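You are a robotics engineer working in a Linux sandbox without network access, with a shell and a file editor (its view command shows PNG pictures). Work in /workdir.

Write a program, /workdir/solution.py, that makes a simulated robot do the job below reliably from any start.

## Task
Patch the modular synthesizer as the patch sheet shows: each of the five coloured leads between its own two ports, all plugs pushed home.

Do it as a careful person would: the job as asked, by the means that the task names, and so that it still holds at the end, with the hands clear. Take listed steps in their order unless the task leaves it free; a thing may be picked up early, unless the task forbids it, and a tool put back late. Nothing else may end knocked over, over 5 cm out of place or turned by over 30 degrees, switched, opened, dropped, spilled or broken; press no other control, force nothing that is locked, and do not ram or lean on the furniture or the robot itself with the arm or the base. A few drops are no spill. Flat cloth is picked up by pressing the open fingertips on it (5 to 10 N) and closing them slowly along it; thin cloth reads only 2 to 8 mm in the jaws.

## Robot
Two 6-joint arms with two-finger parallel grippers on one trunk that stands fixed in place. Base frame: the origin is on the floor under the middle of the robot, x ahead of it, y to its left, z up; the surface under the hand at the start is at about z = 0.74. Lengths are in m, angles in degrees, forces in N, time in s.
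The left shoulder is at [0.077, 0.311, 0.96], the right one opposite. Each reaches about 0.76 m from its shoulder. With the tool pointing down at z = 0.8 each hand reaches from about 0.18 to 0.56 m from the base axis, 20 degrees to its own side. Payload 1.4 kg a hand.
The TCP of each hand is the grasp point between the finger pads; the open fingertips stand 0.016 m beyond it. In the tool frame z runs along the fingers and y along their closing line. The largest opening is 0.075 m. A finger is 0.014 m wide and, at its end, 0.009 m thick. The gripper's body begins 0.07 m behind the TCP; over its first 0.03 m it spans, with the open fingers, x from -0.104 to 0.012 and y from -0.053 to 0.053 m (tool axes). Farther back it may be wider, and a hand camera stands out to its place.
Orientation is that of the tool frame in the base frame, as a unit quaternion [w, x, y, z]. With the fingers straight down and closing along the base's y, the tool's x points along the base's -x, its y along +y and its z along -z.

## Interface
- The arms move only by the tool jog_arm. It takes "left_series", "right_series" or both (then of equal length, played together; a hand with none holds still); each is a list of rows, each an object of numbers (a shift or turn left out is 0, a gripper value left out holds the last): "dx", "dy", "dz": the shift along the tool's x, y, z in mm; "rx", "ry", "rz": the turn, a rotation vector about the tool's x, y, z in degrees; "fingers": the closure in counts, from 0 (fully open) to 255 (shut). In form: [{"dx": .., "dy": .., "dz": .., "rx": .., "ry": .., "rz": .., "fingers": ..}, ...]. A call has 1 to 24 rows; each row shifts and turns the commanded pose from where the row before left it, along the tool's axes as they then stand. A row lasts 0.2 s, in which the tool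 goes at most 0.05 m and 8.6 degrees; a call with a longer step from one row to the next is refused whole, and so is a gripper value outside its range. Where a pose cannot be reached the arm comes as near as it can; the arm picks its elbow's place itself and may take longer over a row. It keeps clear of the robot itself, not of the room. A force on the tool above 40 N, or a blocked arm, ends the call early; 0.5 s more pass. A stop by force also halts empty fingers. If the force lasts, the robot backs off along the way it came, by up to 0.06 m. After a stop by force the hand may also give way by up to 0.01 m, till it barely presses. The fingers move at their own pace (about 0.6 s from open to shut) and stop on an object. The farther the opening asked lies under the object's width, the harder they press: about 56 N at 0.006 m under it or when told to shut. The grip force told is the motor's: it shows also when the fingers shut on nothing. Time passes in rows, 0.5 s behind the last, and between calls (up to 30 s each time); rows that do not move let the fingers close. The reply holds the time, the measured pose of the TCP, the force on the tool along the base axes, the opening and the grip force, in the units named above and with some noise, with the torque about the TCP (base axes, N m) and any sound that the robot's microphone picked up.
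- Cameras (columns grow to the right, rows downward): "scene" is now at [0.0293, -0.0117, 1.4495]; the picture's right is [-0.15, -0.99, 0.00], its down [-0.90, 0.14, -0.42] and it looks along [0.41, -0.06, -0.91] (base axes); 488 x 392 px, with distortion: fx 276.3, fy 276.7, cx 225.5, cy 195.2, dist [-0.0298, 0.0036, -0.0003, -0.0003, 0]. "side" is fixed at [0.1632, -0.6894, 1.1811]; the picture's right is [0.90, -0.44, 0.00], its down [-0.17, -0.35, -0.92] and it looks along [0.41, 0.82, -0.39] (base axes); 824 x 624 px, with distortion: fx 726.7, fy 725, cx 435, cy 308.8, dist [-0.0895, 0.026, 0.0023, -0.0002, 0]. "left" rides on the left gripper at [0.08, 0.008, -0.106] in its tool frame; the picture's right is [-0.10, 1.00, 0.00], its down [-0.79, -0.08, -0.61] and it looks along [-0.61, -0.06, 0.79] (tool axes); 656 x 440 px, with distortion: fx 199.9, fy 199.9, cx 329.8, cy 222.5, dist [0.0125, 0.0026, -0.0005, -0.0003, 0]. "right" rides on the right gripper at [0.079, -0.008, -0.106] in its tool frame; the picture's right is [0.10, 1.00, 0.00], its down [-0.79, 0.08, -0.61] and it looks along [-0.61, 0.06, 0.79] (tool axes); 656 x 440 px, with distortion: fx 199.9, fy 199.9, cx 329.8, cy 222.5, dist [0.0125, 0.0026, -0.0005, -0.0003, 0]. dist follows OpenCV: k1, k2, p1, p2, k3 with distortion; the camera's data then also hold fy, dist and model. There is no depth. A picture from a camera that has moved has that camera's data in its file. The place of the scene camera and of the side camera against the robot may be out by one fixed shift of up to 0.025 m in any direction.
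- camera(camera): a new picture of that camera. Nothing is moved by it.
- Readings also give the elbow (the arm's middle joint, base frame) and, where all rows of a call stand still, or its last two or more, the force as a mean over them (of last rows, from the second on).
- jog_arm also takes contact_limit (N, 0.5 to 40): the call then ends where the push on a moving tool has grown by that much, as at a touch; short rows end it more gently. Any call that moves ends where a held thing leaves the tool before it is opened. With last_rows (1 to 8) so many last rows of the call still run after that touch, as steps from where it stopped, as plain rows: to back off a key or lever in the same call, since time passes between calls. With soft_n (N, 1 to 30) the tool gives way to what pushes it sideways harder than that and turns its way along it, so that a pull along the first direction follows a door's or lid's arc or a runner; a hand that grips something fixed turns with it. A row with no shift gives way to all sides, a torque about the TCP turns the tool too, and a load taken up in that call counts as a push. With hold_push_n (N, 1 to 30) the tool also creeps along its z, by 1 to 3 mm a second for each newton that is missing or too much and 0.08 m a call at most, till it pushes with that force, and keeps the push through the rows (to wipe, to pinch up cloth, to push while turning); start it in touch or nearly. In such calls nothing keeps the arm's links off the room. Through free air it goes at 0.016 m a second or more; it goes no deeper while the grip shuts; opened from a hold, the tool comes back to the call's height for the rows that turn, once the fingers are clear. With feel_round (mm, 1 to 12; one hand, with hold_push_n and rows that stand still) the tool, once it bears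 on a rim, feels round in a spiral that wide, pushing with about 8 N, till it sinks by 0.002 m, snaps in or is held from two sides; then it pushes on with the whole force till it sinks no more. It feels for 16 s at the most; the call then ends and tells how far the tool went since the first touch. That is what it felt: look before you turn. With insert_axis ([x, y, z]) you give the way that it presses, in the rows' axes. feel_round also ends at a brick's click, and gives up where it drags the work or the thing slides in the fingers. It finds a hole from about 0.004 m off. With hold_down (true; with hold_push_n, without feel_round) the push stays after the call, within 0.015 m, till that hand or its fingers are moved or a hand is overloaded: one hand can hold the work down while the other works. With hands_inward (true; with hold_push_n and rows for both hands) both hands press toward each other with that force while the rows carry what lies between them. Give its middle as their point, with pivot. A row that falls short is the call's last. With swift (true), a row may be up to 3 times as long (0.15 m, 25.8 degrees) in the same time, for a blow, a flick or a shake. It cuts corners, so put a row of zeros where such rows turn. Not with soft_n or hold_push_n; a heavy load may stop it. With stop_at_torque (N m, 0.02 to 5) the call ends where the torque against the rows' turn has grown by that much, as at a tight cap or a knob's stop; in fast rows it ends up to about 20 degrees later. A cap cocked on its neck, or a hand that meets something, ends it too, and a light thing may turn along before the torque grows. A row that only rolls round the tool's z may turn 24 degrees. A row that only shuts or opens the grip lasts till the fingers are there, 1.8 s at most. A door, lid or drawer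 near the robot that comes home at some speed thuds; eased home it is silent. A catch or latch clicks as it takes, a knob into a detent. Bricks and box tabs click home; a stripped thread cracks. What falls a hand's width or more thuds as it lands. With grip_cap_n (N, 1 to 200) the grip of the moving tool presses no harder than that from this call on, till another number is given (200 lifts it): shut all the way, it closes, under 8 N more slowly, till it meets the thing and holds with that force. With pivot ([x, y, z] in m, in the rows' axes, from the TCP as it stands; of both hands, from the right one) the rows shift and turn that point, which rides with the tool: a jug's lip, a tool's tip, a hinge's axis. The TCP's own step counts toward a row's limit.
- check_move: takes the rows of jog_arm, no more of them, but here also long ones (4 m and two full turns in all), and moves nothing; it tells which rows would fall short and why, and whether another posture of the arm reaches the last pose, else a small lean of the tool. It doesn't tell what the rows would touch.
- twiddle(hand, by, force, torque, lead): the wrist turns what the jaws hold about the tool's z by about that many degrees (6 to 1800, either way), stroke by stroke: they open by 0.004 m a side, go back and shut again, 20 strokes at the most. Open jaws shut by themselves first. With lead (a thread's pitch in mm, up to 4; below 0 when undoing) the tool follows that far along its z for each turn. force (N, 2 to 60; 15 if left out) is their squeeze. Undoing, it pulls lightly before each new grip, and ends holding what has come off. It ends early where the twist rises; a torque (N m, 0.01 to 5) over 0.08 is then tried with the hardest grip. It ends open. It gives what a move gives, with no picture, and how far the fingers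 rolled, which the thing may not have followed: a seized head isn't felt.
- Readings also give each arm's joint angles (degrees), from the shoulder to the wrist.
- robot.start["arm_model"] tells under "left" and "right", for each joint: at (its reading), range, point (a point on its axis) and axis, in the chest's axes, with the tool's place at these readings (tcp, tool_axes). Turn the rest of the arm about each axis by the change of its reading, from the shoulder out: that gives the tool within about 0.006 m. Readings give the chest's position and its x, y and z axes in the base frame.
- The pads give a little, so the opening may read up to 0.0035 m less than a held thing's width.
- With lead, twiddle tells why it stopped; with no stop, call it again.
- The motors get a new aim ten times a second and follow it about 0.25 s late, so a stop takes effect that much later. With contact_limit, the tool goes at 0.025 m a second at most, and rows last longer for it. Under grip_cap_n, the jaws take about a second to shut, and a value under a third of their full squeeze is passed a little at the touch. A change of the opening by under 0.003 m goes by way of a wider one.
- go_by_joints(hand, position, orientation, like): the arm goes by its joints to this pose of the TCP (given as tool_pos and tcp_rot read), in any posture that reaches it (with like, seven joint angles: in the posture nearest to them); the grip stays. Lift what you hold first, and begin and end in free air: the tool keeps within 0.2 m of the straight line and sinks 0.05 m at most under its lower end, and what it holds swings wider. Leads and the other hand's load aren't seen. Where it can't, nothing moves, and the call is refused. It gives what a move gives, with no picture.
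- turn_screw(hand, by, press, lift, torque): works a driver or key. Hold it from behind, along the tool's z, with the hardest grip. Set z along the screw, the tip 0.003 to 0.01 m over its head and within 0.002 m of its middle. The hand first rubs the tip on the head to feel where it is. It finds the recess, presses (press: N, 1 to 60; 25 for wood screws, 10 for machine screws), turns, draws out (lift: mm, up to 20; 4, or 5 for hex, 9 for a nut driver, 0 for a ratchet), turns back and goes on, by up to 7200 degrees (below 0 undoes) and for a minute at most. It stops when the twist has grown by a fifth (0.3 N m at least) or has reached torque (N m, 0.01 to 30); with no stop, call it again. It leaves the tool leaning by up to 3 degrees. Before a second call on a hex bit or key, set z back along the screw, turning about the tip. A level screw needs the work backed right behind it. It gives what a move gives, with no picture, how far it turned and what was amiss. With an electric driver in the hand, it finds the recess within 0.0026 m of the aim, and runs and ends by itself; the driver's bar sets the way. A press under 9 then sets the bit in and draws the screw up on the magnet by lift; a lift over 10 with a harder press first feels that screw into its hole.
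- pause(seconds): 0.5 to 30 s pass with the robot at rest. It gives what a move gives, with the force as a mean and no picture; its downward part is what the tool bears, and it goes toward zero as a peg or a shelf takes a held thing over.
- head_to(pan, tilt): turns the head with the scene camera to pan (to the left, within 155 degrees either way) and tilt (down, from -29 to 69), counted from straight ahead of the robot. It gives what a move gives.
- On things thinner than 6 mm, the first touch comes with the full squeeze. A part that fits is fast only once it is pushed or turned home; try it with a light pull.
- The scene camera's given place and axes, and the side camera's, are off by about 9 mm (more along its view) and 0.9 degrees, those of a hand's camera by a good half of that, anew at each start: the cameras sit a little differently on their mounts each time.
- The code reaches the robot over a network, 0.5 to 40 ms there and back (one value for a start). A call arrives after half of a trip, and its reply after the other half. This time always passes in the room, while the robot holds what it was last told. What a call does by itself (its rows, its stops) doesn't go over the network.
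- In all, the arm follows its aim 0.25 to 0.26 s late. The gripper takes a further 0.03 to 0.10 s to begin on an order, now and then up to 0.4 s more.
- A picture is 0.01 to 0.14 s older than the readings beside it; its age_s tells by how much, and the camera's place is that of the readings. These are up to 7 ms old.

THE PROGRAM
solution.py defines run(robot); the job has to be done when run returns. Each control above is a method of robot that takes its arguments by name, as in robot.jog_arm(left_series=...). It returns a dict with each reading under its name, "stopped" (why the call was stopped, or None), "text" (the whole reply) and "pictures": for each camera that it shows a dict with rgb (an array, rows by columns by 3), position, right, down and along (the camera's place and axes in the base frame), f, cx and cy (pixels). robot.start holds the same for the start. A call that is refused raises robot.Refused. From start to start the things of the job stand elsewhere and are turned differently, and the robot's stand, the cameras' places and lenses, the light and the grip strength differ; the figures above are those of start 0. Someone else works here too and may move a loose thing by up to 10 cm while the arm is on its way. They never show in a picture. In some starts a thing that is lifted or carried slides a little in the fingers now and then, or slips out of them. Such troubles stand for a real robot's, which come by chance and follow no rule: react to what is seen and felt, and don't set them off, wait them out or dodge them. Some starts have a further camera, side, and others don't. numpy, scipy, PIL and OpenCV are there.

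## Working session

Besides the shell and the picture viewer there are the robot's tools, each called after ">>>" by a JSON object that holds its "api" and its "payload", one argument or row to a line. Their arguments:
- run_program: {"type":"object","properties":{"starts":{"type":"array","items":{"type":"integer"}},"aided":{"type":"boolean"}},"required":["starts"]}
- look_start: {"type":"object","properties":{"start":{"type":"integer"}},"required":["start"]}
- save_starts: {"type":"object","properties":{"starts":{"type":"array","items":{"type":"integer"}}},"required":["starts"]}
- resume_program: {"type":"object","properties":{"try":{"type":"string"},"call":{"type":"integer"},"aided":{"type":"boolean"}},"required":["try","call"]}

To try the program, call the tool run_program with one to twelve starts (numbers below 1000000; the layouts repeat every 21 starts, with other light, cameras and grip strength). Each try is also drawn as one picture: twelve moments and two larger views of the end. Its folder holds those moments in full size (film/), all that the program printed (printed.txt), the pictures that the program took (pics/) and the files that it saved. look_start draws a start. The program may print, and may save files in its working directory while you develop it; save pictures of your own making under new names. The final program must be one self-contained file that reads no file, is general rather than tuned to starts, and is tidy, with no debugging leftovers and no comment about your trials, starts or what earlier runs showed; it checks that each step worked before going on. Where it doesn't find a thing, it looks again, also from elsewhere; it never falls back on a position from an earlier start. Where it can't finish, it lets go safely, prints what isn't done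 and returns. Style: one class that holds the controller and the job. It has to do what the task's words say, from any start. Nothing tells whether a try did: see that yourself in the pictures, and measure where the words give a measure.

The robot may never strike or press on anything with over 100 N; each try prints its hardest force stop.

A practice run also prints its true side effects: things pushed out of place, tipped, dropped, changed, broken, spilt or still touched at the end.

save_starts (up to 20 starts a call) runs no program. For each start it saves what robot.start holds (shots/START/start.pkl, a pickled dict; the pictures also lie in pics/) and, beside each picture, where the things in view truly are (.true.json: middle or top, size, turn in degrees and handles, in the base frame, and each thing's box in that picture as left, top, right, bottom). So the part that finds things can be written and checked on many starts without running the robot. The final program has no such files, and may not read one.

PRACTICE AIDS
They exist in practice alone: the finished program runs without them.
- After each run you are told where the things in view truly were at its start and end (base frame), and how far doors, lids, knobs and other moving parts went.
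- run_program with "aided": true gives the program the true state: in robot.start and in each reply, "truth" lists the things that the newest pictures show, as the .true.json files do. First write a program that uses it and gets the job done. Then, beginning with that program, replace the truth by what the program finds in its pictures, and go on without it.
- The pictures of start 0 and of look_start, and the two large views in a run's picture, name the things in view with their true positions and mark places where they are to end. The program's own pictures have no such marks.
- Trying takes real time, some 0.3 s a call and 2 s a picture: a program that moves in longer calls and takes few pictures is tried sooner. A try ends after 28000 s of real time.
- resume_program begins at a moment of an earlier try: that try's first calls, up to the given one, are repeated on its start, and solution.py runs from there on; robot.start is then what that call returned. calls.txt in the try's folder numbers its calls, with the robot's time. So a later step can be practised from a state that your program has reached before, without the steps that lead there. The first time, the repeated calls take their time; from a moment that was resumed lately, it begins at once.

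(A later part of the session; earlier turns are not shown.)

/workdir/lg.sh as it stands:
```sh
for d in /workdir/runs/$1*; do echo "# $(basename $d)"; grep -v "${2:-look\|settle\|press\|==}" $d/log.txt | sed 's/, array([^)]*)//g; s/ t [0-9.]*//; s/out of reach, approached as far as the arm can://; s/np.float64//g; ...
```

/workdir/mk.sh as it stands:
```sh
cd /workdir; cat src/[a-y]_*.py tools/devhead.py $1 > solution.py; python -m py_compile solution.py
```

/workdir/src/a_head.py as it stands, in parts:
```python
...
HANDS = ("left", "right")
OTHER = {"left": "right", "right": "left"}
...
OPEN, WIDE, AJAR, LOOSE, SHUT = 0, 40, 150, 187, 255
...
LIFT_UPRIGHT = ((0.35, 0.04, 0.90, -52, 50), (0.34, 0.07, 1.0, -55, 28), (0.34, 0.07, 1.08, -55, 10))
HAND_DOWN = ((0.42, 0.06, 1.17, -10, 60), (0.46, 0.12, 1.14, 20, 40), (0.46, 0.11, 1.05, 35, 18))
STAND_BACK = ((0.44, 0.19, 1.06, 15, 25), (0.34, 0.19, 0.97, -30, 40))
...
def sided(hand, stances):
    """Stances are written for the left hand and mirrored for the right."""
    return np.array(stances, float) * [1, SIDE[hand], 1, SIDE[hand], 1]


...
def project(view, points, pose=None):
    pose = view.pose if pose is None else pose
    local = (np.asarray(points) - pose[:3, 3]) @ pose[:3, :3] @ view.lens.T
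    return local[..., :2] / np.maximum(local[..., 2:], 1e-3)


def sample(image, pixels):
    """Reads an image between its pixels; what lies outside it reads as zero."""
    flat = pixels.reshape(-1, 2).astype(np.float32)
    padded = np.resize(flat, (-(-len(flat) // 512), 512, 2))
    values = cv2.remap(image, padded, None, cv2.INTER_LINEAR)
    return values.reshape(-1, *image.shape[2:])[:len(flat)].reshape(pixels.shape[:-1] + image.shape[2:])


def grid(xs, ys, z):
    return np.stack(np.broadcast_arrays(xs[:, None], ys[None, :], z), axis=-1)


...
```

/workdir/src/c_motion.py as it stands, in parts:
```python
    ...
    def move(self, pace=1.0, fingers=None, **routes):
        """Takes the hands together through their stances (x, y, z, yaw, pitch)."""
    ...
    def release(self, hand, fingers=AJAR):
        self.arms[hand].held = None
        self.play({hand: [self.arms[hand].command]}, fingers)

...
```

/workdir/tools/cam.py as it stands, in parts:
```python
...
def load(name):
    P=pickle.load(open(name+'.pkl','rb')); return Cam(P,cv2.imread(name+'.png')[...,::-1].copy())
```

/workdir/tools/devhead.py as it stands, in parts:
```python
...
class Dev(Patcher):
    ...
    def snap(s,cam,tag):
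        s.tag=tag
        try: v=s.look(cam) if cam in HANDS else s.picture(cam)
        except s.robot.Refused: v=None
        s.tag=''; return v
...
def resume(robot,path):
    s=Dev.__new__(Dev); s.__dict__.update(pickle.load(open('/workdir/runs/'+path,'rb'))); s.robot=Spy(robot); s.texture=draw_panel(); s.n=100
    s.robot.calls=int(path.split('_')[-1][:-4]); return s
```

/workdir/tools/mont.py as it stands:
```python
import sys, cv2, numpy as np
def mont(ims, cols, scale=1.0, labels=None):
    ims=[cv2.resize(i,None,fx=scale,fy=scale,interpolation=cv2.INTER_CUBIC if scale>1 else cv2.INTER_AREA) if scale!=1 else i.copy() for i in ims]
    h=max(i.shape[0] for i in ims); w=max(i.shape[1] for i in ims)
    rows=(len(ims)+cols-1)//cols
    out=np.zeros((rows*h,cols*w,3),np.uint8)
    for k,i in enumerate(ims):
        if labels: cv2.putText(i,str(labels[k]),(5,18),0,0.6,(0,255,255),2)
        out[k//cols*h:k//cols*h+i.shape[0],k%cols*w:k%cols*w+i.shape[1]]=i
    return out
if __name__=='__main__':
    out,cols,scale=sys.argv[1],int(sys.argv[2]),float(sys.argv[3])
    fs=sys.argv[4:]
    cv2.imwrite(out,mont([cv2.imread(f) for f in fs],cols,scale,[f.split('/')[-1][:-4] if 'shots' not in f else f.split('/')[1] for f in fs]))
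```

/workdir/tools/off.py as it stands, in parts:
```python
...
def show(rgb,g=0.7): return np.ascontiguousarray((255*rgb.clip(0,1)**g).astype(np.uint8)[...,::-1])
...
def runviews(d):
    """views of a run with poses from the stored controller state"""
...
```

>>> {"api": "run_program", "payload": {
  "starts": [21,22,23,24,29,31,32,33,35,36,37,38],
  "aided": true
}}

```text
start 21: the program ran to its end; ended at 64 s after 47 calls; force stops 0; side effects: ms white lead a is still touched; ms white lead b is still touched; picture: runs/030_start21/film.png
truly, at the start (base frame, m): red synth lead middle [0.291, -0.078, 0.744]; red plug middle [0.389, -0.08, 0.746], turned -101.0 degrees; red plug middle [0.374, -0.133, 0.746], turned -112.0 degrees; yellow synth lead middle [0.287, 0.204, 0.743]; yellow plug middle [0.384, 0.219, 0.746], turned -94.0 degrees; yellow plug middle [0.381, 0.177, 0.746], turned -94.0 degrees; green synth lead middle [0.431, -0.277, 0.743]; green plug middle [0.517, -0.23, 0.746], turned -74.0 degrees; green plug middle [0.529, -0.27, 0.746], turned -74.0 degrees; blue synth lead middle [0.294, 0.107, 0.743]; blue plug middle [0.391, 0.108, 0.746], turned -101.0 degrees; blue plug middle [0.383, 0.067, 0.746], turned -101.0 degrees; white synth lead middle [0.316, -0.049, 0.743]; white plug middle [0.39, 0.016, 0.746], turned -62.0 degrees; white plug middle [0.411, -0.021, 0.746], turned -61.0 degrees; low block middle [0.305, 0.318, 0.755], turned -94.0 degrees
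truly, at the end (base frame, m): red synth lead middle [0.289, -0.095, 0.759]; red plug middle [0.387, -0.09, 0.747], turned -177.0 degrees; red plug middle [0.371, -0.141, 0.746], turned -113.0 degrees; yellow synth lead middle [0.287, 0.204, 0.743]; yellow plug middle [0.384, 0.219, 0.746], turned -94.0 degrees; yellow plug middle [0.381, 0.177, 0.746], turned -94.0 degrees; green synth lead middle [0.431, -0.277, 0.743]; green plug middle [0.517, -0.23, 0.746], turned -74.0 degrees; green plug middle [0.529, -0.27, 0.746], turned -74.0 degrees; blue synth lead middle [0.294, 0.107, 0.743]; blue plug middle [0.391, 0.108, 0.746], turned -101.0 degrees; blue plug middle [0.383, 0.067, 0.746], turned -101.0 degrees; white synth lead middle [0.41, -0.031, 1.004]; white plug middle [0.351, 0.068, 0.999], turned 116.0 degrees; white plug middle [0.524, -0.082, 1.048], turned -109.0 degrees; modular synthesizer middle [0.553, 0.022, 0.766], turned -91.0 degrees

start 22: the program ran to its end; ended at 96 s after 72 calls; force stops 0; side effects: ms white lead a is still touched; ms white lead b is still touched; ms white lead is still touched; picture: runs/030_start22/film.png
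truly, at the start (base frame, m): red synth lead middle [0.304, -0.059, 0.743]; red plug middle [0.4, -0.043, 0.746], turned -93.0 degrees; red plug middle [0.398, -0.085, 0.746], turned -93.0 degrees; yellow synth lead middle [0.39, 0.304, 0.743]; yellow plug middle [0.488, 0.304, 0.746], turned -103.0 degrees; yellow plug middle [0.479, 0.263, 0.746], turned -103.0 degrees; green synth lead middle [0.453, -0.21, 0.743]; green plug middle [0.551, -0.203, 0.746], turned -98.0 degrees; green plug middle [0.545, -0.245, 0.746], turned -98.0 degrees; blue synth lead middle [0.302, 0.119, 0.743]; blue plug middle [0.395, 0.149, 0.746], turned -84.0 degrees; blue plug middle [0.399, 0.108, 0.746], turned -84.0 degrees; white synth lead middle [0.279, 0.039, 0.743]; white plug middle [0.371, 0.073, 0.746], turned -82.0 degrees; white plug middle [0.377, 0.031, 0.746], turned -82.0 degrees; brown mailer left front ear middle [0.304, -0.418, 0.741], turned to -0.0 degrees (shut 90.0, open 0.0)
truly, at the end (base frame, m): red synth lead middle [0.304, -0.059, 0.743]; red plug middle [0.4, -0.043, 0.746], turned -93.0 degrees; red plug middle [0.398, -0.085, 0.746], turned -93.0 degrees; yellow synth lead middle [0.39, 0.304, 0.743]; yellow plug middle [0.488, 0.304, 0.746], turned -103.0 degrees; yellow plug middle [0.479, 0.263, 0.746], turned -103.0 degrees; green synth lead middle [0.453, -0.21, 0.743]; green plug middle [0.551, -0.203, 0.746], turned -98.0 degrees; green plug middle [0.545, -0.245, 0.746], turned -98.0 degrees; blue synth lead middle [0.302, 0.119, 0.743]; blue plug middle [0.395, 0.149, 0.746], turned -84.0 degrees; blue plug middle [0.399, 0.108, 0.746], turned -84.0 degrees; white synth lead middle [0.417, 0.002, 0.895]; white plug middle [0.401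, 0.085, 0.879], turned 61.0 degrees; white plug middle [0.402, -0.082, 0.876], turned 40.0 degrees; modular synthesizer middle [0.556, 0.048, 0.766], turned -86.0 degrees
truly, parts that move: brown mailer left front ear turns from 90 (shut) to 0 (open) degrees: -0 at the start, -0 to -0 on the way, -0 at the end; brown mailer left inner wall turns from 90 (shut) to 0 (open) degrees: -0 at the start, -0 to -0 on the way, -0 at the end; brown mailer left wall top turns from 90 (shut) to 0 (open) degrees: -0 at the start, -0 to -0 on the way, -0 at the end

start 23: the program ran to its end; ended at 96 s after 70 calls; force stops 0; side effects: ms white lead a is still touched; ms white lead b is still touched; ms white lead is still touched; picture: runs/030_start23/film.png
truly, at the start (base frame, m): red synth lead middle [0.302, -0.151, 0.743]; red plug middle [0.373, -0.084, 0.746], turned -59.0 degrees; red plug middle [0.394, -0.12, 0.746], turned -60.0 degrees; yellow synth lead middle [0.276, 0.211, 0.743]; yellow plug middle [0.372, 0.197, 0.746], turned -110.0 degrees; yellow plug middle [0.357, 0.158, 0.746], turned -110.0 degrees; green synth lead middle [0.297, -0.218, 0.744]; green plug middle [0.394, -0.208, 0.746], turned -95.0 degrees; green plug middle [0.391, -0.245, 0.746], turned -96.0 degrees; blue synth lead middle [0.284, 0.065, 0.743]; blue plug middle [0.38, 0.083, 0.746], turned -91.0 degrees; blue plug middle [0.379, 0.041, 0.746], turned -91.0 degrees; white synth lead middle [0.306, -0.021, 0.743]; white plug middle [0.401, 0.003, 0.746], turned -88.0 degrees; white plug middle [0.402, -0.039, 0.746], turned -88.0 degrees; low block middle [0.305, 0.318, 0.755], turned -94.0 degrees
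truly, at the end (base frame, m): red synth lead middle [0.302, -0.151, 0.743]; red plug middle [0.373, -0.084, 0.746], turned -59.0 degrees; red plug middle [0.394, -0.12, 0.746], turned -60.0 degrees; yellow synth lead middle [0.276, 0.211, 0.743]; yellow plug middle [0.372, 0.197, 0.746], turned -110.0 degrees; yellow plug middle [0.357, 0.158, 0.746], turned -110.0 degrees; green synth lead middle [0.297, -0.218, 0.744]; green plug middle [0.394, -0.208, 0.746], turned -95.0 degrees; green plug middle [0.391, -0.245, 0.746], turned -96.0 degrees; blue synth lead middle [0.284, 0.065, 0.743]; blue plug middle [0.38, 0.083, 0.746], turned -91.0 degrees; blue plug middle [0.379, 0.041, 0.746], turned -91.0 degrees; white synth lead middle [0.409, 0.002, 0.897]; white plug middle [0.391, 0.084, 0.877], turned 141.0 degrees; white plug middle [0.39, -0.08, 0.876], turned 110.0 degrees; modular synthesizer middle [0.554, -0.049, 0.766], turned -86.0 degrees
truly, parts that move: brown mailer left inner wall turns from 90 (shut) to 0 (open) degrees: -0 at the start, -0 to -0 on the way, -0 at the end

start 24: the program ran to its end; ended at 97 s after 72 calls; force stops 0; side effects: ms white lead a is still touched; ms white lead b is still touched; picture: runs/030_start24/film.png
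truly, at the start (base frame, m): red synth lead middle [0.306, 0.024, 0.743]; red plug middle [0.402, 0.037, 0.746], turned -95.0 degrees; red plug middle [0.399, -0.005, 0.746], turned -95.0 degrees; yellow synth lead middle [0.297, 0.285, 0.743]; yellow plug middle [0.387, 0.323, 0.746], turned -79.0 degrees; yellow plug middle [0.395, 0.282, 0.746], turned -79.0 degrees; green synth lead middle [0.308, -0.074, 0.743]; green plug middle [0.406, -0.082, 0.746], turned -107.0 degrees; green plug middle [0.393, -0.122, 0.746], turned -107.0 degrees; blue synth lead middle [0.306, 0.188, 0.743]; blue plug middle [0.402, 0.207, 0.746], turned -91.0 degrees; blue plug middle [0.401, 0.165, 0.746], turned -91.0 degrees; white synth lead middle [0.297, 0.093, 0.743]; white plug middle [0.393, 0.115, 0.746], turned -89.0 degrees; white plug middle [0.393, 0.073, 0.746], turned -89.0 degrees; brown mailer left front ear middle [0.304, -0.368, 0.741], turned to -0.0 degrees (shut 90.0, open 0.0)
truly, at the end (base frame, m): red synth lead middle [0.306, 0.024, 0.743]; red plug middle [0.402, 0.037, 0.746], turned -95.0 degrees; red plug middle [0.399, -0.005, 0.746], turned -95.0 degrees; yellow synth lead middle [0.297, 0.285, 0.743]; yellow plug middle [0.387, 0.323, 0.746], turned -79.0 degrees; yellow plug middle [0.395, 0.282, 0.746], turned -79.0 degrees; green synth lead middle [0.308, -0.074, 0.743]; green plug middle [0.406, -0.082, 0.746], turned -107.0 degrees; green plug middle [0.393, -0.122, 0.746], turned -107.0 degrees; blue synth lead middle [0.306, 0.188, 0.743]; blue plug middle [0.402, 0.207, 0.746], turned -91.0 degrees; blue plug middle [0.401, 0.165, 0.746], turned -91.0 degrees; white synth lead middle [0.397, 0.001, 0.904]; white plug middle [0.381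, 0.089, 0.885], turned 50.0 degrees; white plug middle [0.405, -0.091, 0.879], turned 48.0 degrees; modular synthesizer middle [0.552, 0.056, 0.766], turned -88.0 degrees
truly, parts that move: brown mailer left front ear turns from 90 (shut) to 0 (open) degrees: -0 at the start, -0 to -0 on the way, -0 at the end; brown mailer left inner wall turns from 90 (shut) to 0 (open) degrees: -0 at the start, -0 to -0 on the way, -0 at the end; brown mailer left wall top turns from 90 (shut) to 0 (open) degrees: -0 at the start, -0 to -0 on the way, -0 at the end

start 29: the program ran to its end; ended at 99 s after 74 calls; force stops 0; side effects: ms white lead a is still touched; ms white lead b is still touched; picture: runs/030_start29/film.png
truly, at the start (base frame, m): red synth lead middle [0.318, -0.165, 0.744]; red plug middle [0.408, -0.123, 0.746], turned -76.0 degrees; red plug middle [0.412, -0.158, 0.746], turned -72.0 degrees; yellow synth lead middle [0.303, 0.088, 0.744]; yellow plug middle [0.386, 0.127, 0.746], turned -77.0 degrees; yellow plug middle [0.398, 0.113, 0.746], turned -67.0 degrees; green synth lead middle [0.325, -0.211, 0.744]; green plug middle [0.423, -0.219, 0.746], turned -104.0 degrees; green plug middle [0.409, -0.258, 0.746], turned -108.0 degrees; blue synth lead middle [0.315, 0.036, 0.744]; blue plug middle [0.406, 0.034, 0.746], turned -105.0 degrees; blue plug middle [0.413, 0.009, 0.746], turned -97.0 degrees; white synth lead middle [0.295, -0.064, 0.743]; white plug middle [0.391, -0.047, 0.746], turned -92.0 degrees; white plug middle [0.389, -0.089, 0.746], turned -92.0 degrees; low block middle [0.305, 0.268, 0.755], turned -94.0 degrees
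truly, at the end (base frame, m): red synth lead middle [0.318, -0.165, 0.744]; red plug middle [0.408, -0.123, 0.746], turned -76.0 degrees; red plug middle [0.412, -0.158, 0.746], turned -72.0 degrees; yellow synth lead middle [0.303, 0.088, 0.744]; yellow plug middle [0.386, 0.127, 0.746], turned -77.0 degrees; yellow plug middle [0.398, 0.113, 0.746], turned -67.0 degrees; green synth lead middle [0.325, -0.211, 0.744]; green plug middle [0.423, -0.219, 0.746], turned -104.0 degrees; green plug middle [0.409, -0.258, 0.746], turned -108.0 degrees; blue synth lead middle [0.315, 0.036, 0.744]; blue plug middle [0.406, 0.034, 0.746], turned -105.0 degrees; blue plug middle [0.413, 0.009, 0.746], turned -97.0 degrees; white synth lead middle [0.432, -0.006, 0.954]; white plug middle [0.398, -0.088, 0.877], turned 136.0 degrees; white plug middle [0.402, 0.074, 0.879], turned 134.0 degrees; modular synthesizer middle [0.555, -0.067, 0.766], turned -87.0 degrees

start 31: the program ran to its end; ended at 95 s after 70 calls; force stops 0; side effects: ms white lead a is still touched; ms white lead b is still touched; ms white lead is still touched; picture: runs/030_start31/film.png
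truly, at the start (base frame, m): red synth lead middle [0.291, -0.18, 0.743]; red plug middle [0.381, -0.141, 0.746], turned -79.0 degrees; red plug middle [0.388, -0.183, 0.746], turned -79.0 degrees; yellow synth lead middle [0.278, 0.164, 0.743]; yellow plug middle [0.375, 0.15, 0.746], turned -111.0 degrees; yellow plug middle [0.36, 0.111, 0.746], turned -111.0 degrees; green synth lead middle [0.381, -0.341, 0.743]; green plug middle [0.46, -0.282, 0.746], turned -65.0 degrees; green plug middle [0.477, -0.321, 0.746], turned -65.0 degrees; blue synth lead middle [0.287, 0.037, 0.743]; blue plug middle [0.384, 0.04, 0.746], turned -100.0 degrees; blue plug middle [0.377, -0.001, 0.746], turned -100.0 degrees; white synth lead middle [0.288, -0.051, 0.743]; white plug middle [0.385, -0.038, 0.746], turned -95.0 degrees; white plug middle [0.382, -0.08, 0.746], turned -95.0 degrees; low block middle [0.305, 0.268, 0.755], turned -94.0 degrees
truly, at the end (base frame, m): red synth lead middle [0.291, -0.18, 0.743]; red plug middle [0.381, -0.141, 0.746], turned -79.0 degrees; red plug middle [0.388, -0.183, 0.746], turned -79.0 degrees; yellow synth lead middle [0.278, 0.164, 0.743]; yellow plug middle [0.375, 0.15, 0.746], turned -111.0 degrees; yellow plug middle [0.36, 0.111, 0.746], turned -111.0 degrees; green synth lead middle [0.381, -0.341, 0.743]; green plug middle [0.46, -0.282, 0.746], turned -65.0 degrees; green plug middle [0.477, -0.321, 0.746], turned -65.0 degrees; blue synth lead middle [0.287, 0.037, 0.743]; blue plug middle [0.384, 0.04, 0.746], turned -100.0 degrees; blue plug middle [0.377, -0.001, 0.746], turned -100.0 degrees; white synth lead middle [0.384, -0.016, 0.949]; white plug middle [0.399, 0.073, 0.88], turned 129.0 degrees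; white plug middle [0.392, -0.091, 0.881], turned 138.0 degrees; modular synthesizer middle [0.543, -0.066, 0.766], turned -90.0 degrees

start 32: the program ran to its end; ended at 94 s after 69 calls; force stops 0; side effects: ms white lead a is still touched; ms white lead b is still touched; ms white lead is still touched; picture: runs/030_start32/film.png
truly, at the start (base frame, m): red synth lead middle [0.308, -0.137, 0.744]; red plug middle [0.384, -0.076, 0.746], turned -62.0 degrees; red plug middle [0.401, -0.108, 0.746], turned -63.0 degrees; yellow synth lead middle [0.413, 0.174, 0.743]; yellow plug middle [0.488, 0.236, 0.746], turned -62.0 degrees; yellow plug middle [0.507, 0.199, 0.746], turned -62.0 degrees; green synth lead middle [0.324, -0.203, 0.743]; green plug middle [0.422, -0.197, 0.746], turned -98.0 degrees; green plug middle [0.416, -0.237, 0.746], turned -99.0 degrees; blue synth lead middle [0.32, 0.096, 0.743]; blue plug middle [0.413, 0.124, 0.746], turned -86.0 degrees; blue plug middle [0.416, 0.082, 0.746], turned -86.0 degrees; white synth lead middle [0.294, -0.019, 0.743]; white plug middle [0.38, 0.029, 0.746], turned -73.0 degrees; white plug middle [0.392, -0.011, 0.746], turned -73.0 degrees; low block middle [0.305, 0.395, 0.755], turned -86.0 degrees
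truly, at the end (base frame, m): red synth lead middle [0.308, -0.137, 0.744]; red plug middle [0.384, -0.076, 0.746], turned -62.0 degrees; red plug middle [0.401, -0.108, 0.746], turned -63.0 degrees; yellow synth lead middle [0.413, 0.174, 0.743]; yellow plug middle [0.488, 0.236, 0.746], turned -62.0 degrees; yellow plug middle [0.507, 0.199, 0.746], turned -62.0 degrees; green synth lead middle [0.324, -0.203, 0.743]; green plug middle [0.422, -0.197, 0.746], turned -98.0 degrees; green plug middle [0.416, -0.237, 0.746], turned -99.0 degrees; blue synth lead middle [0.32, 0.096, 0.743]; blue plug middle [0.413, 0.124, 0.746], turned -86.0 degrees; blue plug middle [0.416, 0.082, 0.746], turned -86.0 degrees; white synth lead middle [0.207, 0.159, 1.069]; white plug middle [0.102, 0.238, 0.968], turned 76.0 degrees; white plug middle [0.301, 0.055, 1.086], turned 77.0 degrees; low block middle [0.305, 0.318, 0.755], turned -94.0 degrees
truly, parts that move: brown mailer left inner wall turns from 90 (shut) to 0 (open) degrees: -0 at the start, -0 to -0 on the way, -0 at the end

start 33: the program ran to its end; ended at 98 s after 76 calls; force stops 0; side effects: ms white lead a is still touched; ms white lead b is still touched; ms white lead is still touched; picture: runs/030_start33/film.png
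truly, at the start (base frame, m): red synth lead middle [0.318, -0.114, 0.744]; red plug middle [0.411, -0.093, 0.746], turned -88.0 degrees; red plug middle [0.413, -0.135, 0.746], turned -88.0 degrees; yellow synth lead middle [0.384, 0.201, 0.743]; yellow plug middle [0.468, 0.251, 0.746], turned -72.0 degrees; yellow plug middle [0.481, 0.211, 0.746], turned -72.0 degrees; green synth lead middle [0.226, -0.086, 0.742]; green plug middle [0.318, -0.054, 0.746], turned -83.0 degrees; green plug middle [0.323, -0.096, 0.746], turned -83.0 degrees; blue synth lead middle [0.306, 0.099, 0.743]; blue plug middle [0.402, 0.115, 0.746], turned -93.0 degrees; blue plug middle [0.4, 0.073, 0.746], turned -93.0 degrees; white synth lead middle [0.301, -0.027, 0.743]; white plug middle [0.391, 0.008, 0.746], turned -79.0 degrees; white plug middle [0.399, -0.033, 0.746], turned -79.0 degrees; low block middle [0.305, 0.395, 0.755], turned -86.0 degrees
truly, at the end (base frame, m): red synth lead middle [0.318, -0.114, 0.744]; red plug middle [0.411, -0.093, 0.746], turned -88.0 degrees; red plug middle [0.413, -0.135, 0.746], turned -88.0 degrees; yellow synth lead middle [0.384, 0.201, 0.743]; yellow plug middle [0.468, 0.251, 0.746], turned -72.0 degrees; yellow plug middle [0.481, 0.211, 0.746], turned -72.0 degrees; green synth lead middle [0.225, -0.086, 0.742]; green plug middle [0.318, -0.055, 0.746], turned -84.0 degrees; green plug middle [0.323, -0.096, 0.746], turned -83.0 degrees; blue synth lead middle [0.306, 0.099, 0.743]; blue plug middle [0.402, 0.115, 0.746], turned -93.0 degrees; blue plug middle [0.4, 0.073, 0.746], turned -93.0 degrees; white synth lead middle [0.381, -0.013, 0.942]; white plug middle [0.392, 0.076, 0.875], turned 126.0 degrees; white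 plug middle [0.388, -0.089, 0.873], turned 132.0 degrees; modular synthesizer middle [0.543, -0.035, 0.766], turned -90.0 degrees
truly, parts that move: brown mailer left inner wall turns from 90 (shut) to 0 (open) degrees: -0 at the start, -0 to -0 on the way, -0 at the end

start 35: the program ran to its end; ended at 96 s after 70 calls; force stops 0; side effects: ms white lead a is still touched; ms white lead b is still touched; ms white lead is still touched; picture: runs/030_start35/film.png
truly, at the start (base frame, m): red synth lead middle [0.299, -0.079, 0.744]; red plug middle [0.387, -0.081, 0.746], turned -109.0 degrees; red plug middle [0.395, -0.119, 0.746], turned -104.0 degrees; yellow synth lead middle [0.352, 0.184, 0.743]; yellow plug middle [0.444, 0.215, 0.746], turned -84.0 degrees; yellow plug middle [0.449, 0.174, 0.746], turned -84.0 degrees; green synth lead middle [0.278, -0.193, 0.743]; green plug middle [0.369, -0.158, 0.746], turned -81.0 degrees; green plug middle [0.376, -0.199, 0.746], turned -81.0 degrees; blue synth lead middle [0.254, 0.029, 0.743]; blue plug middle [0.352, 0.036, 0.746], turned -98.0 degrees; blue plug middle [0.345, -0.01, 0.746], turned -102.0 degrees; white synth lead middle [0.315, -0.024, 0.744]; white plug middle [0.416, 0.003, 0.746], turned -85.0 degrees; white plug middle [0.405, -0.035, 0.746], turned -81.0 degrees; short block middle [0.385, 0.318, 0.767], turned -86.0 degrees
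truly, at the end (base frame, m): red synth lead middle [0.346, -0.043, 0.75]; red plug middle [0.412, -0.104, 0.746], turned 56.0 degrees; red plug middle [0.396, -0.124, 0.746], turned 25.0 degrees; yellow synth lead middle [0.352, 0.184, 0.743]; yellow plug middle [0.444, 0.215, 0.746], turned -84.0 degrees; yellow plug middle [0.449, 0.174, 0.746], turned -84.0 degrees; green synth lead middle [0.278, -0.193, 0.743]; green plug middle [0.369, -0.158, 0.746], turned -81.0 degrees; green plug middle [0.376, -0.199, 0.746], turned -81.0 degrees; blue synth lead middle [0.264, 0.001, 0.743]; blue plug middle [0.356, 0.039, 0.746], turned -79.0 degrees; blue plug middle [0.361, -0.001, 0.746], turned -78.0 degrees; white synth lead middle [0.368, -0.013, 0.935]; white plug middle [0.386, 0.078, 0.878], turned 122.0 degrees; white plug middle [0.388, -0.084, 0.879], turned 147.0 degrees; modular synthesizer middle [0.558, -0.041, 0.766], turned -87.0 degrees
truly, parts that move: brown mailer left inner wall turns from 90 (shut) to 0 (open) degrees: -0 at the start, -0 to -0 on the way, -0 at the end

start 36: the program ran to its end; ended at 96 s after 72 calls; force stops 0; side effects: ms white lead a is still touched; ms white lead b is still touched; ms white lead is still touched; picture: runs/030_start36/film.png
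truly, at the start (base frame, m): red synth lead middle [0.304, -0.126, 0.76]; red plug middle [0.387, -0.083, 0.748], turned -153.0 degrees; red plug middle [0.399, -0.122, 0.746], turned -87.0 degrees; yellow synth lead middle [0.287, 0.127, 0.743]; yellow plug middle [0.368, 0.181, 0.746], turned -69.0 degrees; yellow plug middle [0.383, 0.142, 0.746], turned -69.0 degrees; green synth lead middle [0.234, -0.13, 0.742]; green plug middle [0.33, -0.107, 0.746], turned -88.0 degrees; green plug middle [0.33, -0.149, 0.746], turned -90.0 degrees; blue synth lead middle [0.285, 0.038, 0.743]; blue plug middle [0.369, 0.088, 0.746], turned -71.0 degrees; blue plug middle [0.383, 0.049, 0.746], turned -71.0 degrees; white synth lead middle [0.33, -0.031, 0.743]; white plug middle [0.421, 0.003, 0.746], turned -81.0 degrees; white plug middle [0.428, -0.037, 0.746], turned -81.0 degrees; low block middle [0.305, 0.318, 0.755], turned -94.0 degrees
truly, at the end (base frame, m): red synth lead middle [0.304, -0.126, 0.76]; red plug middle [0.387, -0.083, 0.748], turned -153.0 degrees; red plug middle [0.399, -0.122, 0.746], turned -87.0 degrees; yellow synth lead middle [0.287, 0.127, 0.743]; yellow plug middle [0.368, 0.181, 0.746], turned -69.0 degrees; yellow plug middle [0.383, 0.142, 0.746], turned -69.0 degrees; green synth lead middle [0.234, -0.13, 0.742]; green plug middle [0.33, -0.107, 0.746], turned -88.0 degrees; green plug middle [0.33, -0.149, 0.746], turned -90.0 degrees; blue synth lead middle [0.285, 0.038, 0.743]; blue plug middle [0.369, 0.088, 0.746], turned -71.0 degrees; blue plug middle [0.383, 0.049, 0.746], turned -71.0 degrees; white synth lead middle [0.404, -0.005, 0.896]; white plug middle [0.393, 0.079, 0.879], turned 131.0 degrees; white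 plug middle [0.392, -0.088, 0.875], turned 114.0 degrees; modular synthesizer middle [0.549, 0.005, 0.766], turned -90.0 degrees
truly, parts that move: brown mailer left inner wall turns from 90 (shut) to 0 (open) degrees: -0 at the start, -0 to -0 on the way, -0 at the end

start 37: the program ran to its end; ended at 97 s after 73 calls; force stops 0; side effects: ms white lead a is still touched; ms white lead b is still touched; picture: runs/030_start37/film.png
truly, at the start (base frame, m): red synth lead middle [0.32, -0.117, 0.743]; red plug middle [0.408, -0.077, 0.746], turned -78.0 degrees; red plug middle [0.417, -0.118, 0.746], turned -78.0 degrees; yellow synth lead middle [0.301, 0.229, 0.743]; yellow plug middle [0.398, 0.216, 0.746], turned -110.0 degrees; yellow plug middle [0.384, 0.176, 0.746], turned -110.0 degrees; green synth lead middle [0.425, -0.264, 0.743]; green plug middle [0.515, -0.224, 0.746], turned -79.0 degrees; green plug middle [0.523, -0.265, 0.746], turned -79.0 degrees; blue synth lead middle [0.306, 0.053, 0.744]; blue plug middle [0.385, 0.108, 0.746], turned -66.0 degrees; blue plug middle [0.397, 0.087, 0.746], turned -60.0 degrees; white synth lead middle [0.293, 0.012, 0.744]; white plug middle [0.388, 0.005, 0.746], turned -108.0 degrees; white plug middle [0.381, -0.035, 0.746], turned -107.0 degrees; low block middle [0.305, 0.318, 0.755], turned -94.0 degrees
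truly, at the end (base frame, m): red synth lead middle [0.32, -0.117, 0.743]; red plug middle [0.408, -0.077, 0.746], turned -78.0 degrees; red plug middle [0.417, -0.118, 0.746], turned -78.0 degrees; yellow synth lead middle [0.301, 0.229, 0.743]; yellow plug middle [0.398, 0.216, 0.746], turned -110.0 degrees; yellow plug middle [0.384, 0.176, 0.746], turned -110.0 degrees; green synth lead middle [0.425, -0.264, 0.743]; green plug middle [0.515, -0.224, 0.746], turned -79.0 degrees; green plug middle [0.523, -0.265, 0.746], turned -79.0 degrees; blue synth lead middle [0.364, 0.021, 0.744]; blue plug middle [0.378, 0.114, 0.747], turned 180.0 degrees; blue plug middle [0.398, 0.107, 0.746], turned 149.0 degrees; white synth lead middle [0.407, -0.002, 0.89]; white plug middle [0.388, 0.079, 0.875], turned 63.0 degrees; white plug middle [0.388, -0.083, 0.874], turned 40.0 degrees; modular synthesizer middle [0.552, -0.001, 0.766], turned -87.0 degrees
truly, parts that move: brown mailer left inner wall turns from 90 (shut) to 0 (open) degrees: -0 at the start, -0 to -0 on the way, -0 at the end

start 38: the program ran to its end; ended at 37 s after 31 calls; force stops 0; side effects: ms white lead b is still touched; picture: runs/030_start38/film.png
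truly, at the start (base frame, m): red synth lead middle [0.304, -0.127, 0.743]; red plug middle [0.384, -0.071, 0.746], turned -68.0 degrees; red plug middle [0.4, -0.11, 0.746], turned -68.0 degrees; yellow synth lead middle [0.447, 0.268, 0.743]; yellow plug middle [0.545, 0.247, 0.746], turned -126.0 degrees; yellow plug middle [0.521, 0.213, 0.746], turned -126.0 degrees; green synth lead middle [0.388, -0.223, 0.743]; green plug middle [0.483, -0.247, 0.746], turned -117.0 degrees; green plug middle [0.464, -0.284, 0.746], turned -117.0 degrees; blue synth lead middle [0.296, 0.074, 0.744]; blue plug middle [0.396, 0.093, 0.746], turned -89.0 degrees; blue plug middle [0.387, 0.043, 0.746], turned -96.0 degrees; white synth lead middle [0.278, 0.041, 0.743]; white plug middle [0.363, 0.017, 0.746], turned -124.0 degrees; white plug middle [0.366, -0.013, 0.746], turned -112.0 degrees; low block middle [0.305, 0.318, 0.755], turned -94.0 degrees
truly, at the end (base frame, m): red synth lead middle [0.304, -0.127, 0.743]; red plug middle [0.384, -0.071, 0.746], turned -68.0 degrees; red plug middle [0.4, -0.11, 0.746], turned -68.0 degrees; yellow synth lead middle [0.447, 0.268, 0.743]; yellow plug middle [0.545, 0.247, 0.746], turned -126.0 degrees; yellow plug middle [0.521, 0.213, 0.746], turned -126.0 degrees; green synth lead middle [0.388, -0.223, 0.743]; green plug middle [0.483, -0.247, 0.746], turned -117.0 degrees; green plug middle [0.464, -0.284, 0.746], turned -117.0 degrees; blue synth lead middle [0.297, 0.074, 0.744]; blue plug middle [0.396, 0.093, 0.746], turned -89.0 degrees; blue plug middle [0.387, 0.043, 0.746], turned -96.0 degrees; white synth lead middle [0.278, 0.04, 0.744]; white plug middle [0.363, 0.015, 0.746], turned -123.0 degrees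; white plug middle [0.367, -0.008, 0.746], turned -110.0 degrees; modular synthesizer middle [0.55, -0.006, 0.766], turned -90.0 degrees
```

```bash
cd /workdir; sh lg.sh 030 "look\|settle\|press\|==\|true [0-3]" 620 200
```

```text
# 030_start21
refind 014_right_26 [0.62] moved 13.8 err [-1.2 -1.3 -0. ] tilt 90/90|grasp right 0.0095 [1.5 -0. 13.4] -69.7|true 4 [ 0. -18. -1.] 5|grasp left 0.0095 [3. 0. 12.5] 59.9| > 47 right hand row 18 (row 18: joint 4 at its end (1 is at the shoulder); short by 0.0|~~~~~~^^^^^^^^^| File "solution.py", line 870, in bring_upright| self.move(pace=0.6, **{holder: sided(holder, HAND_DOWN), taker: sided(taker, LIFT_UPRIGHT)})| ~~~~~~~~~^^^^^^^^^^^^^^^^^^^^^^^^^^^^^^^^^^^^^^^^^^^^^^^^^^^^^^^^^^^^^^^^^^^^^^^^^^^^^^^^^^^| File "solution.py", line 479, in move| raise Setback("an arm was stopped on its way")|<run_path>.Setback: an

# 030_start22
refind 014_left_26 [0.59] moved 3.5 err [-0.8 -1. 0.1] tilt 90/90|grasp left 0.0097 [0.8 0. 13. ] -70.0|true 4 [-7. 23. 4.] 4|grasp right 0.0093 [4.1 0. 12.7] 60.1|true 4 [-5. 9. -10.] 4|grasp left 0.0099 [2.9 0. 12.3] 59.9|refind 028_right_inspect [0.37 0.19] moved 0.9 err [1.7 -0.5 -0.4] tilt 2/0|held left [2.3 -0.2 13. ] 60.6|refind 028_right_inspect [0.43 0.4 ] moved 2.2 err [0.3 -1.2 1.1] tilt 4/4|held right [1.9 0.3 13.1] 62.8|

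# 030_start23
refind 014_right_26 [0.59] moved 3.2 err [-1.1 -1.2 -0. ] tilt 90/90|grasp right 0.01 [0.8 -0. 11.5] -69.8|true 4 [-8. -24. 3.] 3|grasp left 0.0101 [4.2 0. 12.4] 59.9|true 4 [20. -23. 9.] 5|grasp right 0.01 [4.1 -0. 12.7] 59.8|refind 028_right_inspect [0.29 0.17] moved 1.9 err [-5.4 -2.2 -0.1] tilt 4/4|held left [4.9 -0.9 10.9] 58.1|refind 028_right_inspect [0.37 0.2 ] moved 1.7 err [0.6 -0.6 1.4] tilt 2/1|held right [2.7 0.4 11.8] 61.6|

# 030_start24
refind 014_left_26 [0.63] moved 2.6 err [-1.8 0.9 0.1] tilt 90/90|grasp left 0.0097 [0.8 0. 12.2] -69.9|true 4 [-7. 26. 1.] 3|grasp right 0.0096 [3.6 -0. 12.6] 60.2| > 51 left hand row 1 (row 1: the arm can't take that pose from this posture; short by 0|true 4 [-0. 3. -18.] 4|grasp left 0.0098 [2.7 0. 13.5] 60.2|refind 028_right_inspect [0.39 0.27] moved 3.7 err [1. -0.5 1. ] tilt 6/4|held left [-0.9 -1.1 13.8] 61.4|refind 028_right_inspect [0.41 0.23] moved 1.5 err [0. 1.4 1. ] tilt 6/3|held right [2.6 1.1 12.1] 63.5|

# 030_start29
refind 014_right_26 [0.65] moved 7.8 err [-0.7 -0. -0. ] tilt 90/90|grasp right 0.0098 [1.9 -0. 12.5] -69.8|true 4 [14. -27. -7.] 3|grasp left 0.0095 [2.9 0. 13.3] 59.8|true 4 [-8. 6. -3.] 7|grasp right 0.01 [3. -0. 12.5] 60.3|refind 028_right_inspect [0.24 0.11] moved 2.1 err [-4.8 -0.5 -0.7] tilt 6/3|held left [3. -1. 11.5] 55.0|refind 028_right_inspect [0.52 0.38] moved 1.7 err [0.1 -0.1 1.3] tilt 7/7|held right [1.4 0.5 12.1] 66.0|

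# 030_start31
refind 014_right_26 [0.68] moved 9.1 err [-1.2 -0.4 0.1] tilt 90/90|grasp right 0.0096 [1.7 -0. 11.8] -69.9|true 4 [-3. -27. 4.] 3|grasp left 0.0098 [3.7 -0. 13.5] 59.9|true 4 [-12. 1. -17.] 5|grasp right 0.0098 [3.2 -0. 11.6] 60.3|refind 028_right_inspect [0.33 0.26] moved 2.8 err [0.4 -0.4 -0.5] tilt 2/3|held left [1.2 -0.2 14.6] 60.7|refind 028_right_inspect [0.38 0.21] moved 1.1 err [-0.2 -0. 1. ] tilt 2/4|held right [2.7 0.6 10.8] 58.1|

# 030_start32
refind 014_left_26 [0.58] moved 3.0 err [-1.5 -0.7 0. ] tilt 90/90|grasp left 0.0095 [1.2 0. 13.6] -69.9|true 4 [-10. 22. 4.] 3|grasp right 0.0097 [4.5 0. 12.3] 60.2|true 4 [-149. 117. 63.] 21| > 65 left hand row 2 (row 2: the arm would meet the robot's body; short by 0.01 m and 0| > 66 left hand row 1 (row 1: the arm would meet the robot's body; short by 0.036 m and | > 67 left hand row 1 (row 1: the arm would meet the robot's body; short by 0.037 m and | > 68 left hand row 1 (row 1: the arm would meet the robot's body; short by 0.036 m and | ~~~~~~~^^^^^^^^^^^| File "solution.py", line 1053, in grasp| Patcher.g

# 030_start33
refind 014_right_26 [0.62] moved 3.4 err [-0.7 1.1 0.1] tilt 90/90|grasp right 0.0095 [1.6 -0. 12. ] -69.8|true 4 [-11. -23. 1.] 1|grasp left 0.0098 [2.9 -0. 13.4] 59.7| > 52 right hand row 4 (row 4: joint 4 at its end (1 is at the shoulder); short by 0.018|true 4 [-9. -3. -16.] 5|grasp right 0.0097 [7.5 -0. 13.1] 60.8|refind 028_right_inspect [0.42 0.23] moved 0.9 err [-0.3 0.5 0.2] tilt 2/2|held left [2.5 -0.2 12.6] 60.5|refind 028_right_inspect [0.39 0.29] moved 4.3 err [1. 1.6 1.8] tilt 3/4|held right [3.4 1. 13.7] 60.8|

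# 030_start35
refind 014_right_26 [0.69] moved 8.3 err [-0.6 1.2 -0.1] tilt 90/90|grasp right 0.0094 [1.4 -0. 12.2] -69.7|true 4 [-8. -23. 2.] 4|grasp left 0.01 [3.8 0. 12.7] 60.0|true 4 [ 4. -13. -7.] 7|grasp right 0.0104 [4. 0. 12.4] 59.9|refind 028_right_inspect [0.37 0.29] moved 3.6 err [0.7 1. 0.7] tilt 7/4|held left [0.3 -1. 13.1] 64.4|refind 028_right_inspect [0.38 0.13] moved 3.1 err [-1.8 0.2 1.1] tilt 6/7|held right [0.9 -0.1 11.8] 57.2|

# 030_start36
refind 014_right_26 [0.66] moved 7.0 err [-1.2 1.1 -0.1] tilt 90/90|grasp right 0.0097 [1.8 -0. 13.1] -69.9|true 4 [-8. -26. 2.] 3|grasp left 0.0098 [3.1 -0. 11.9] 59.7|true 4 [-10. -11. -10.] 3|grasp right 0.0103 [4.5 -0. 13. ] 60.2|refind 028_right_inspect [0.46 0.14] moved 1.3 err [0.2 1.2 0.8] tilt 2/3|held left [2.1 -0.3 11. ] 61.3|refind 028_right_inspect [0.25 0.2 ] moved 1.9 err [0.9 1.8 1.7] tilt 5/1|held right [3. 1.1 13.4] 62.6|

# 030_start37
refind 014_left_26 [0.65] moved 7.1 err [-1.5 -0.3 -0. ] tilt 90/90|grasp left 0.0096 [1.6 0. 12.8] -69.9|true 4 [-9. 24. 2.] 3|grasp right 0.0096 [3.9 -0. 12.9] 60.2|true 4 [19. 25. 8.] 4|grasp left 0.0098 [4.3 -0. 13. ] 60.0|refind 028_right_inspect [0.39 0.22] moved 1.8 err [1.5 -1.3 1.5] tilt 1/1|held left [2.7 -0.5 13.5] 59.9|refind 028_right_inspect [0.22 0.04] moved 7.0 err [-5.4 -1.9 9.1] tilt 7/9|held right [-1.9 -0.7 9.2] 56.0|

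# 030_start38
refind 014_right_26 [0.55] moved 7.0 err [-1.9 1.9 -0.1] tilt 90/90| self.grasp(hand, plug)| ~~~~~~~~~~^^^^^^^^^^^^| File "solution.py", line 1053, in grasp| Patcher.grasp(s,h,P); a=s.arms[h]; log('grasp',h,a.width,(a.held.pose[:3,3]*1000).round(1),round(a.held.slant,1)); s.mark('grasp')| ~~~~~~~~~~~~~^^^^^^^| File "solution.py", line 509, in grasp| raise Setback(f"the {hand} hand missed the plug")|<run_path>.Setback: the right hand missed the plug||
```

```bash
cd /workdir && cat > /tmp/v1.py <<'E'
exec(open('/workdir/tools/off.py').read())
ims=[]
for st in (21,29,33,35,36,37,38,32):
    d=f'runs/030_start{st}'; V=[v for v in runviews(d) if 'over0' in v.name]
    G=grid(np.arange(.5,.18,-.001),np.arange(.24,-.24,-.001),.743)
    a,b=[sample(v.rgb,project(v,G)) for v in V]
    im=show(np.where(G[...,1:2]>0,a,b)); cv2.putText(im,str(st),(5,20),0,.6,(0,0,255),2); ims.append(im)
cv2.imwrite('v/a.png',mont(ims,3))
E
python /tmp/v1.py
```

```text
(no output)
```

View /workdir/v/a.png

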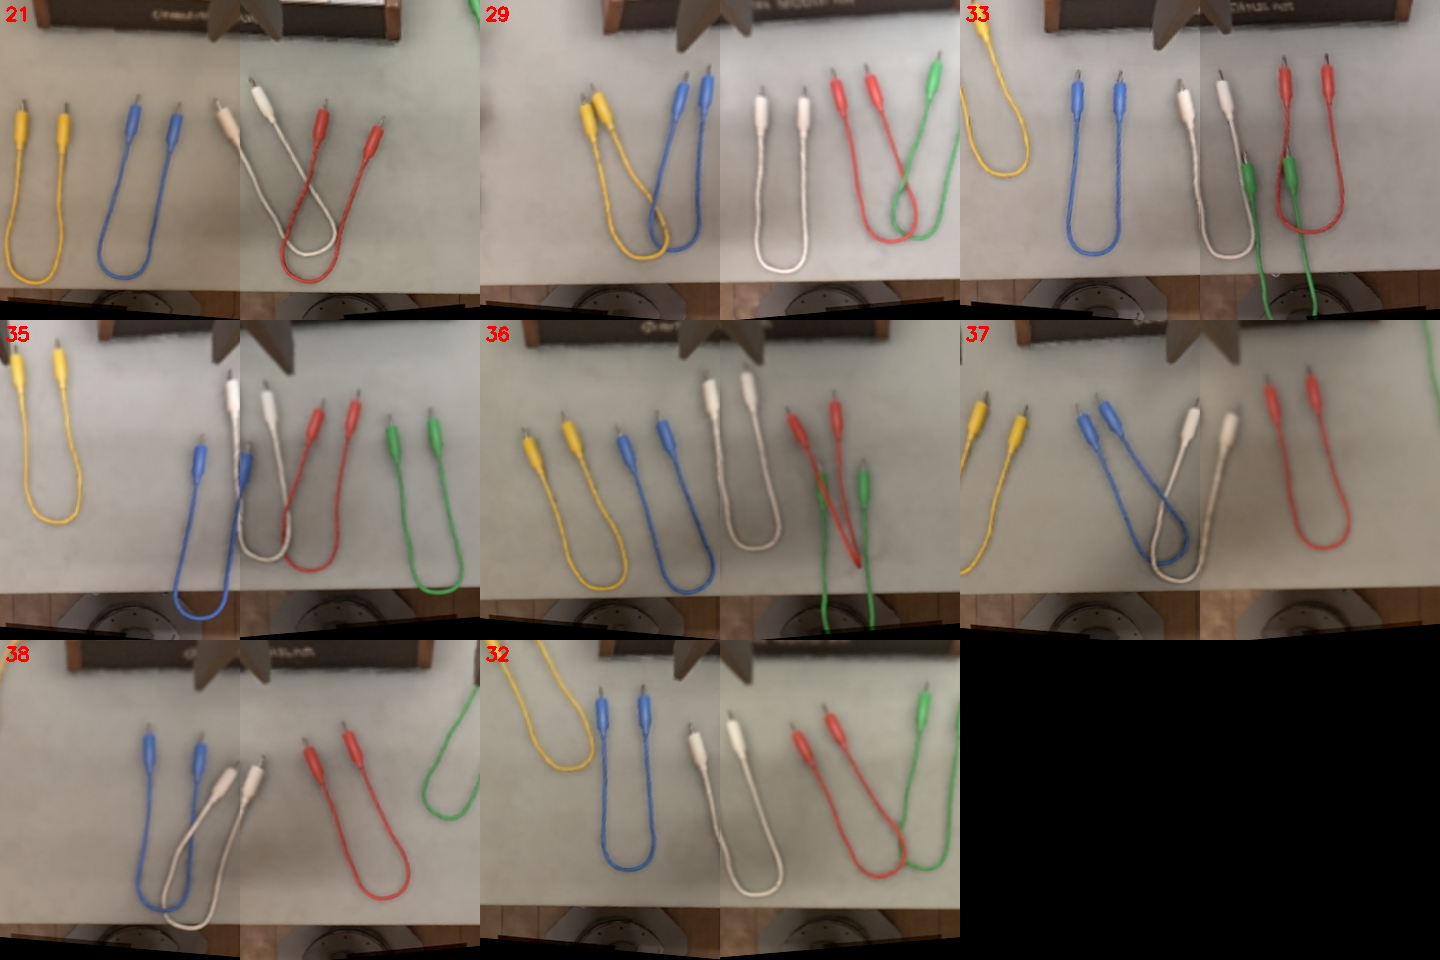

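```bash
cd /workdir && ls runs/030_start32/film runs/030_start32/*.png | tr '\n' ' ' | sed 's#runs/030_start32/##g' | cut -c1-900; python - <<'E'
import cv2,glob,numpy as np,sys
sys.path.insert(0,'/workdir/tools')
from mont import mont
f=sorted(glob.glob('/workdir/runs/030_start32/film/*'))
ims=[cv2.resize(cv2.imread(x),(640,480)) for x in f[6:10]]
cv2.imwrite('/workdir/v/a.png',mont(ims,2))
E
```

```text
000_scene_4.png 001_left_6.png 002_right_7.png 003_left_9.png 004_right_10.png 005_left_12.png 006_right_13.png 007_scene_all.png 008_left_over0.png 009_right_over0.png 010_left_over1.png 011_right_over1.png 012_left_over2.png 013_right_over2.png 014_left_26.png 015_right_hang10.png 016_right_hang11.png 017_right_hang12.png 018_right_hang13.png 019_right_hang14.png 020_right_round1.png 021_left_hang20.png 022_left_hang21.png 023_left_hang22.png 024_left_hang23.png 025_left_hang24.png 026_left_round2.png film.png  film: 00_0s.png 01_5s.png 02_11s.png 03_22s.png 04_27s.png 05_41s.png 06_47s.png 07_59s.png 08_66s.png 09_78s.png 10_85s.png 11_94s.png 
```

View /workdir/v/a.png

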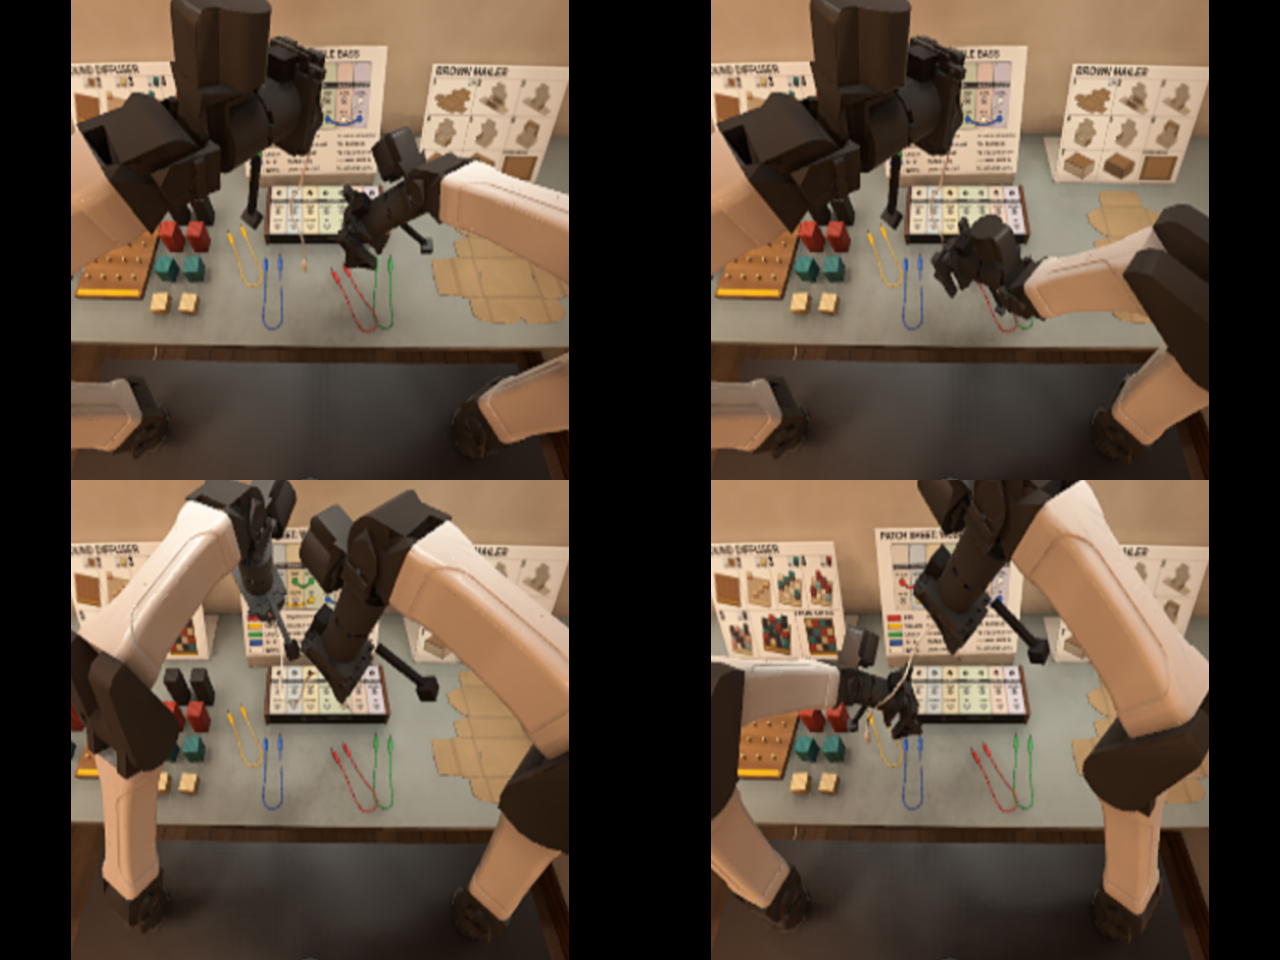

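```bash
cd /workdir && grep "==" runs/030_start32/log.txt; grep "==" runs/030_start21/log.txt; cat > e11.py <<'E'
def run(robot):
    import os,glob
    st=os.getcwd().split('start')[-1]
    f=sorted(glob.glob(f'/workdir/runs/030_start{st}/ctl_*.pkl'),key=lambda f:int(f.split('_')[-1][:-4]))[2]
    s=resume(robot,f.split('runs/')[1]); holder=next(h for h in HANDS if s.arms[h].held.slant<0); taker=OTHER[holder]
    def shot(t): s.snap('side',t); s.snap('scene',t)
    a=np.vstack([s.arms[holder].stance,sided(holder,HAND_DOWN)]); b=np.vstack([s.arms[taker].stance,sided(taker,LIFT_UPRIGHT)])
    for k in range(3):
        s.move(pace=.6,**{holder:a[k+1],taker:b[k+1]}); shot(f'k{k}')
    s.release(holder,WIDE); shot('let'); s.move(**{holder: sided(holder, STAND_BACK)}); shot('back')
E
sh mk.sh e11.py; python -c "
import pickle,numpy as np
s=pickle.load(open('shots/0/start.pkl','rb')); print(s['arm_model']['left']['range'])"
```

```text
== prepared 13 15.2
== grasp 30 35.2
== grasp 47 59.8
== prepared 13 15.3
== grasp 30 35.0
== grasp 46 58.9
[[-148.0, 173.0], [-88.0, 118.0], [0.0, 0.0], [2.0, 175.0], [-88.0, 88.0], [2.0, 178.0], [-118.0, 118.0]]
```

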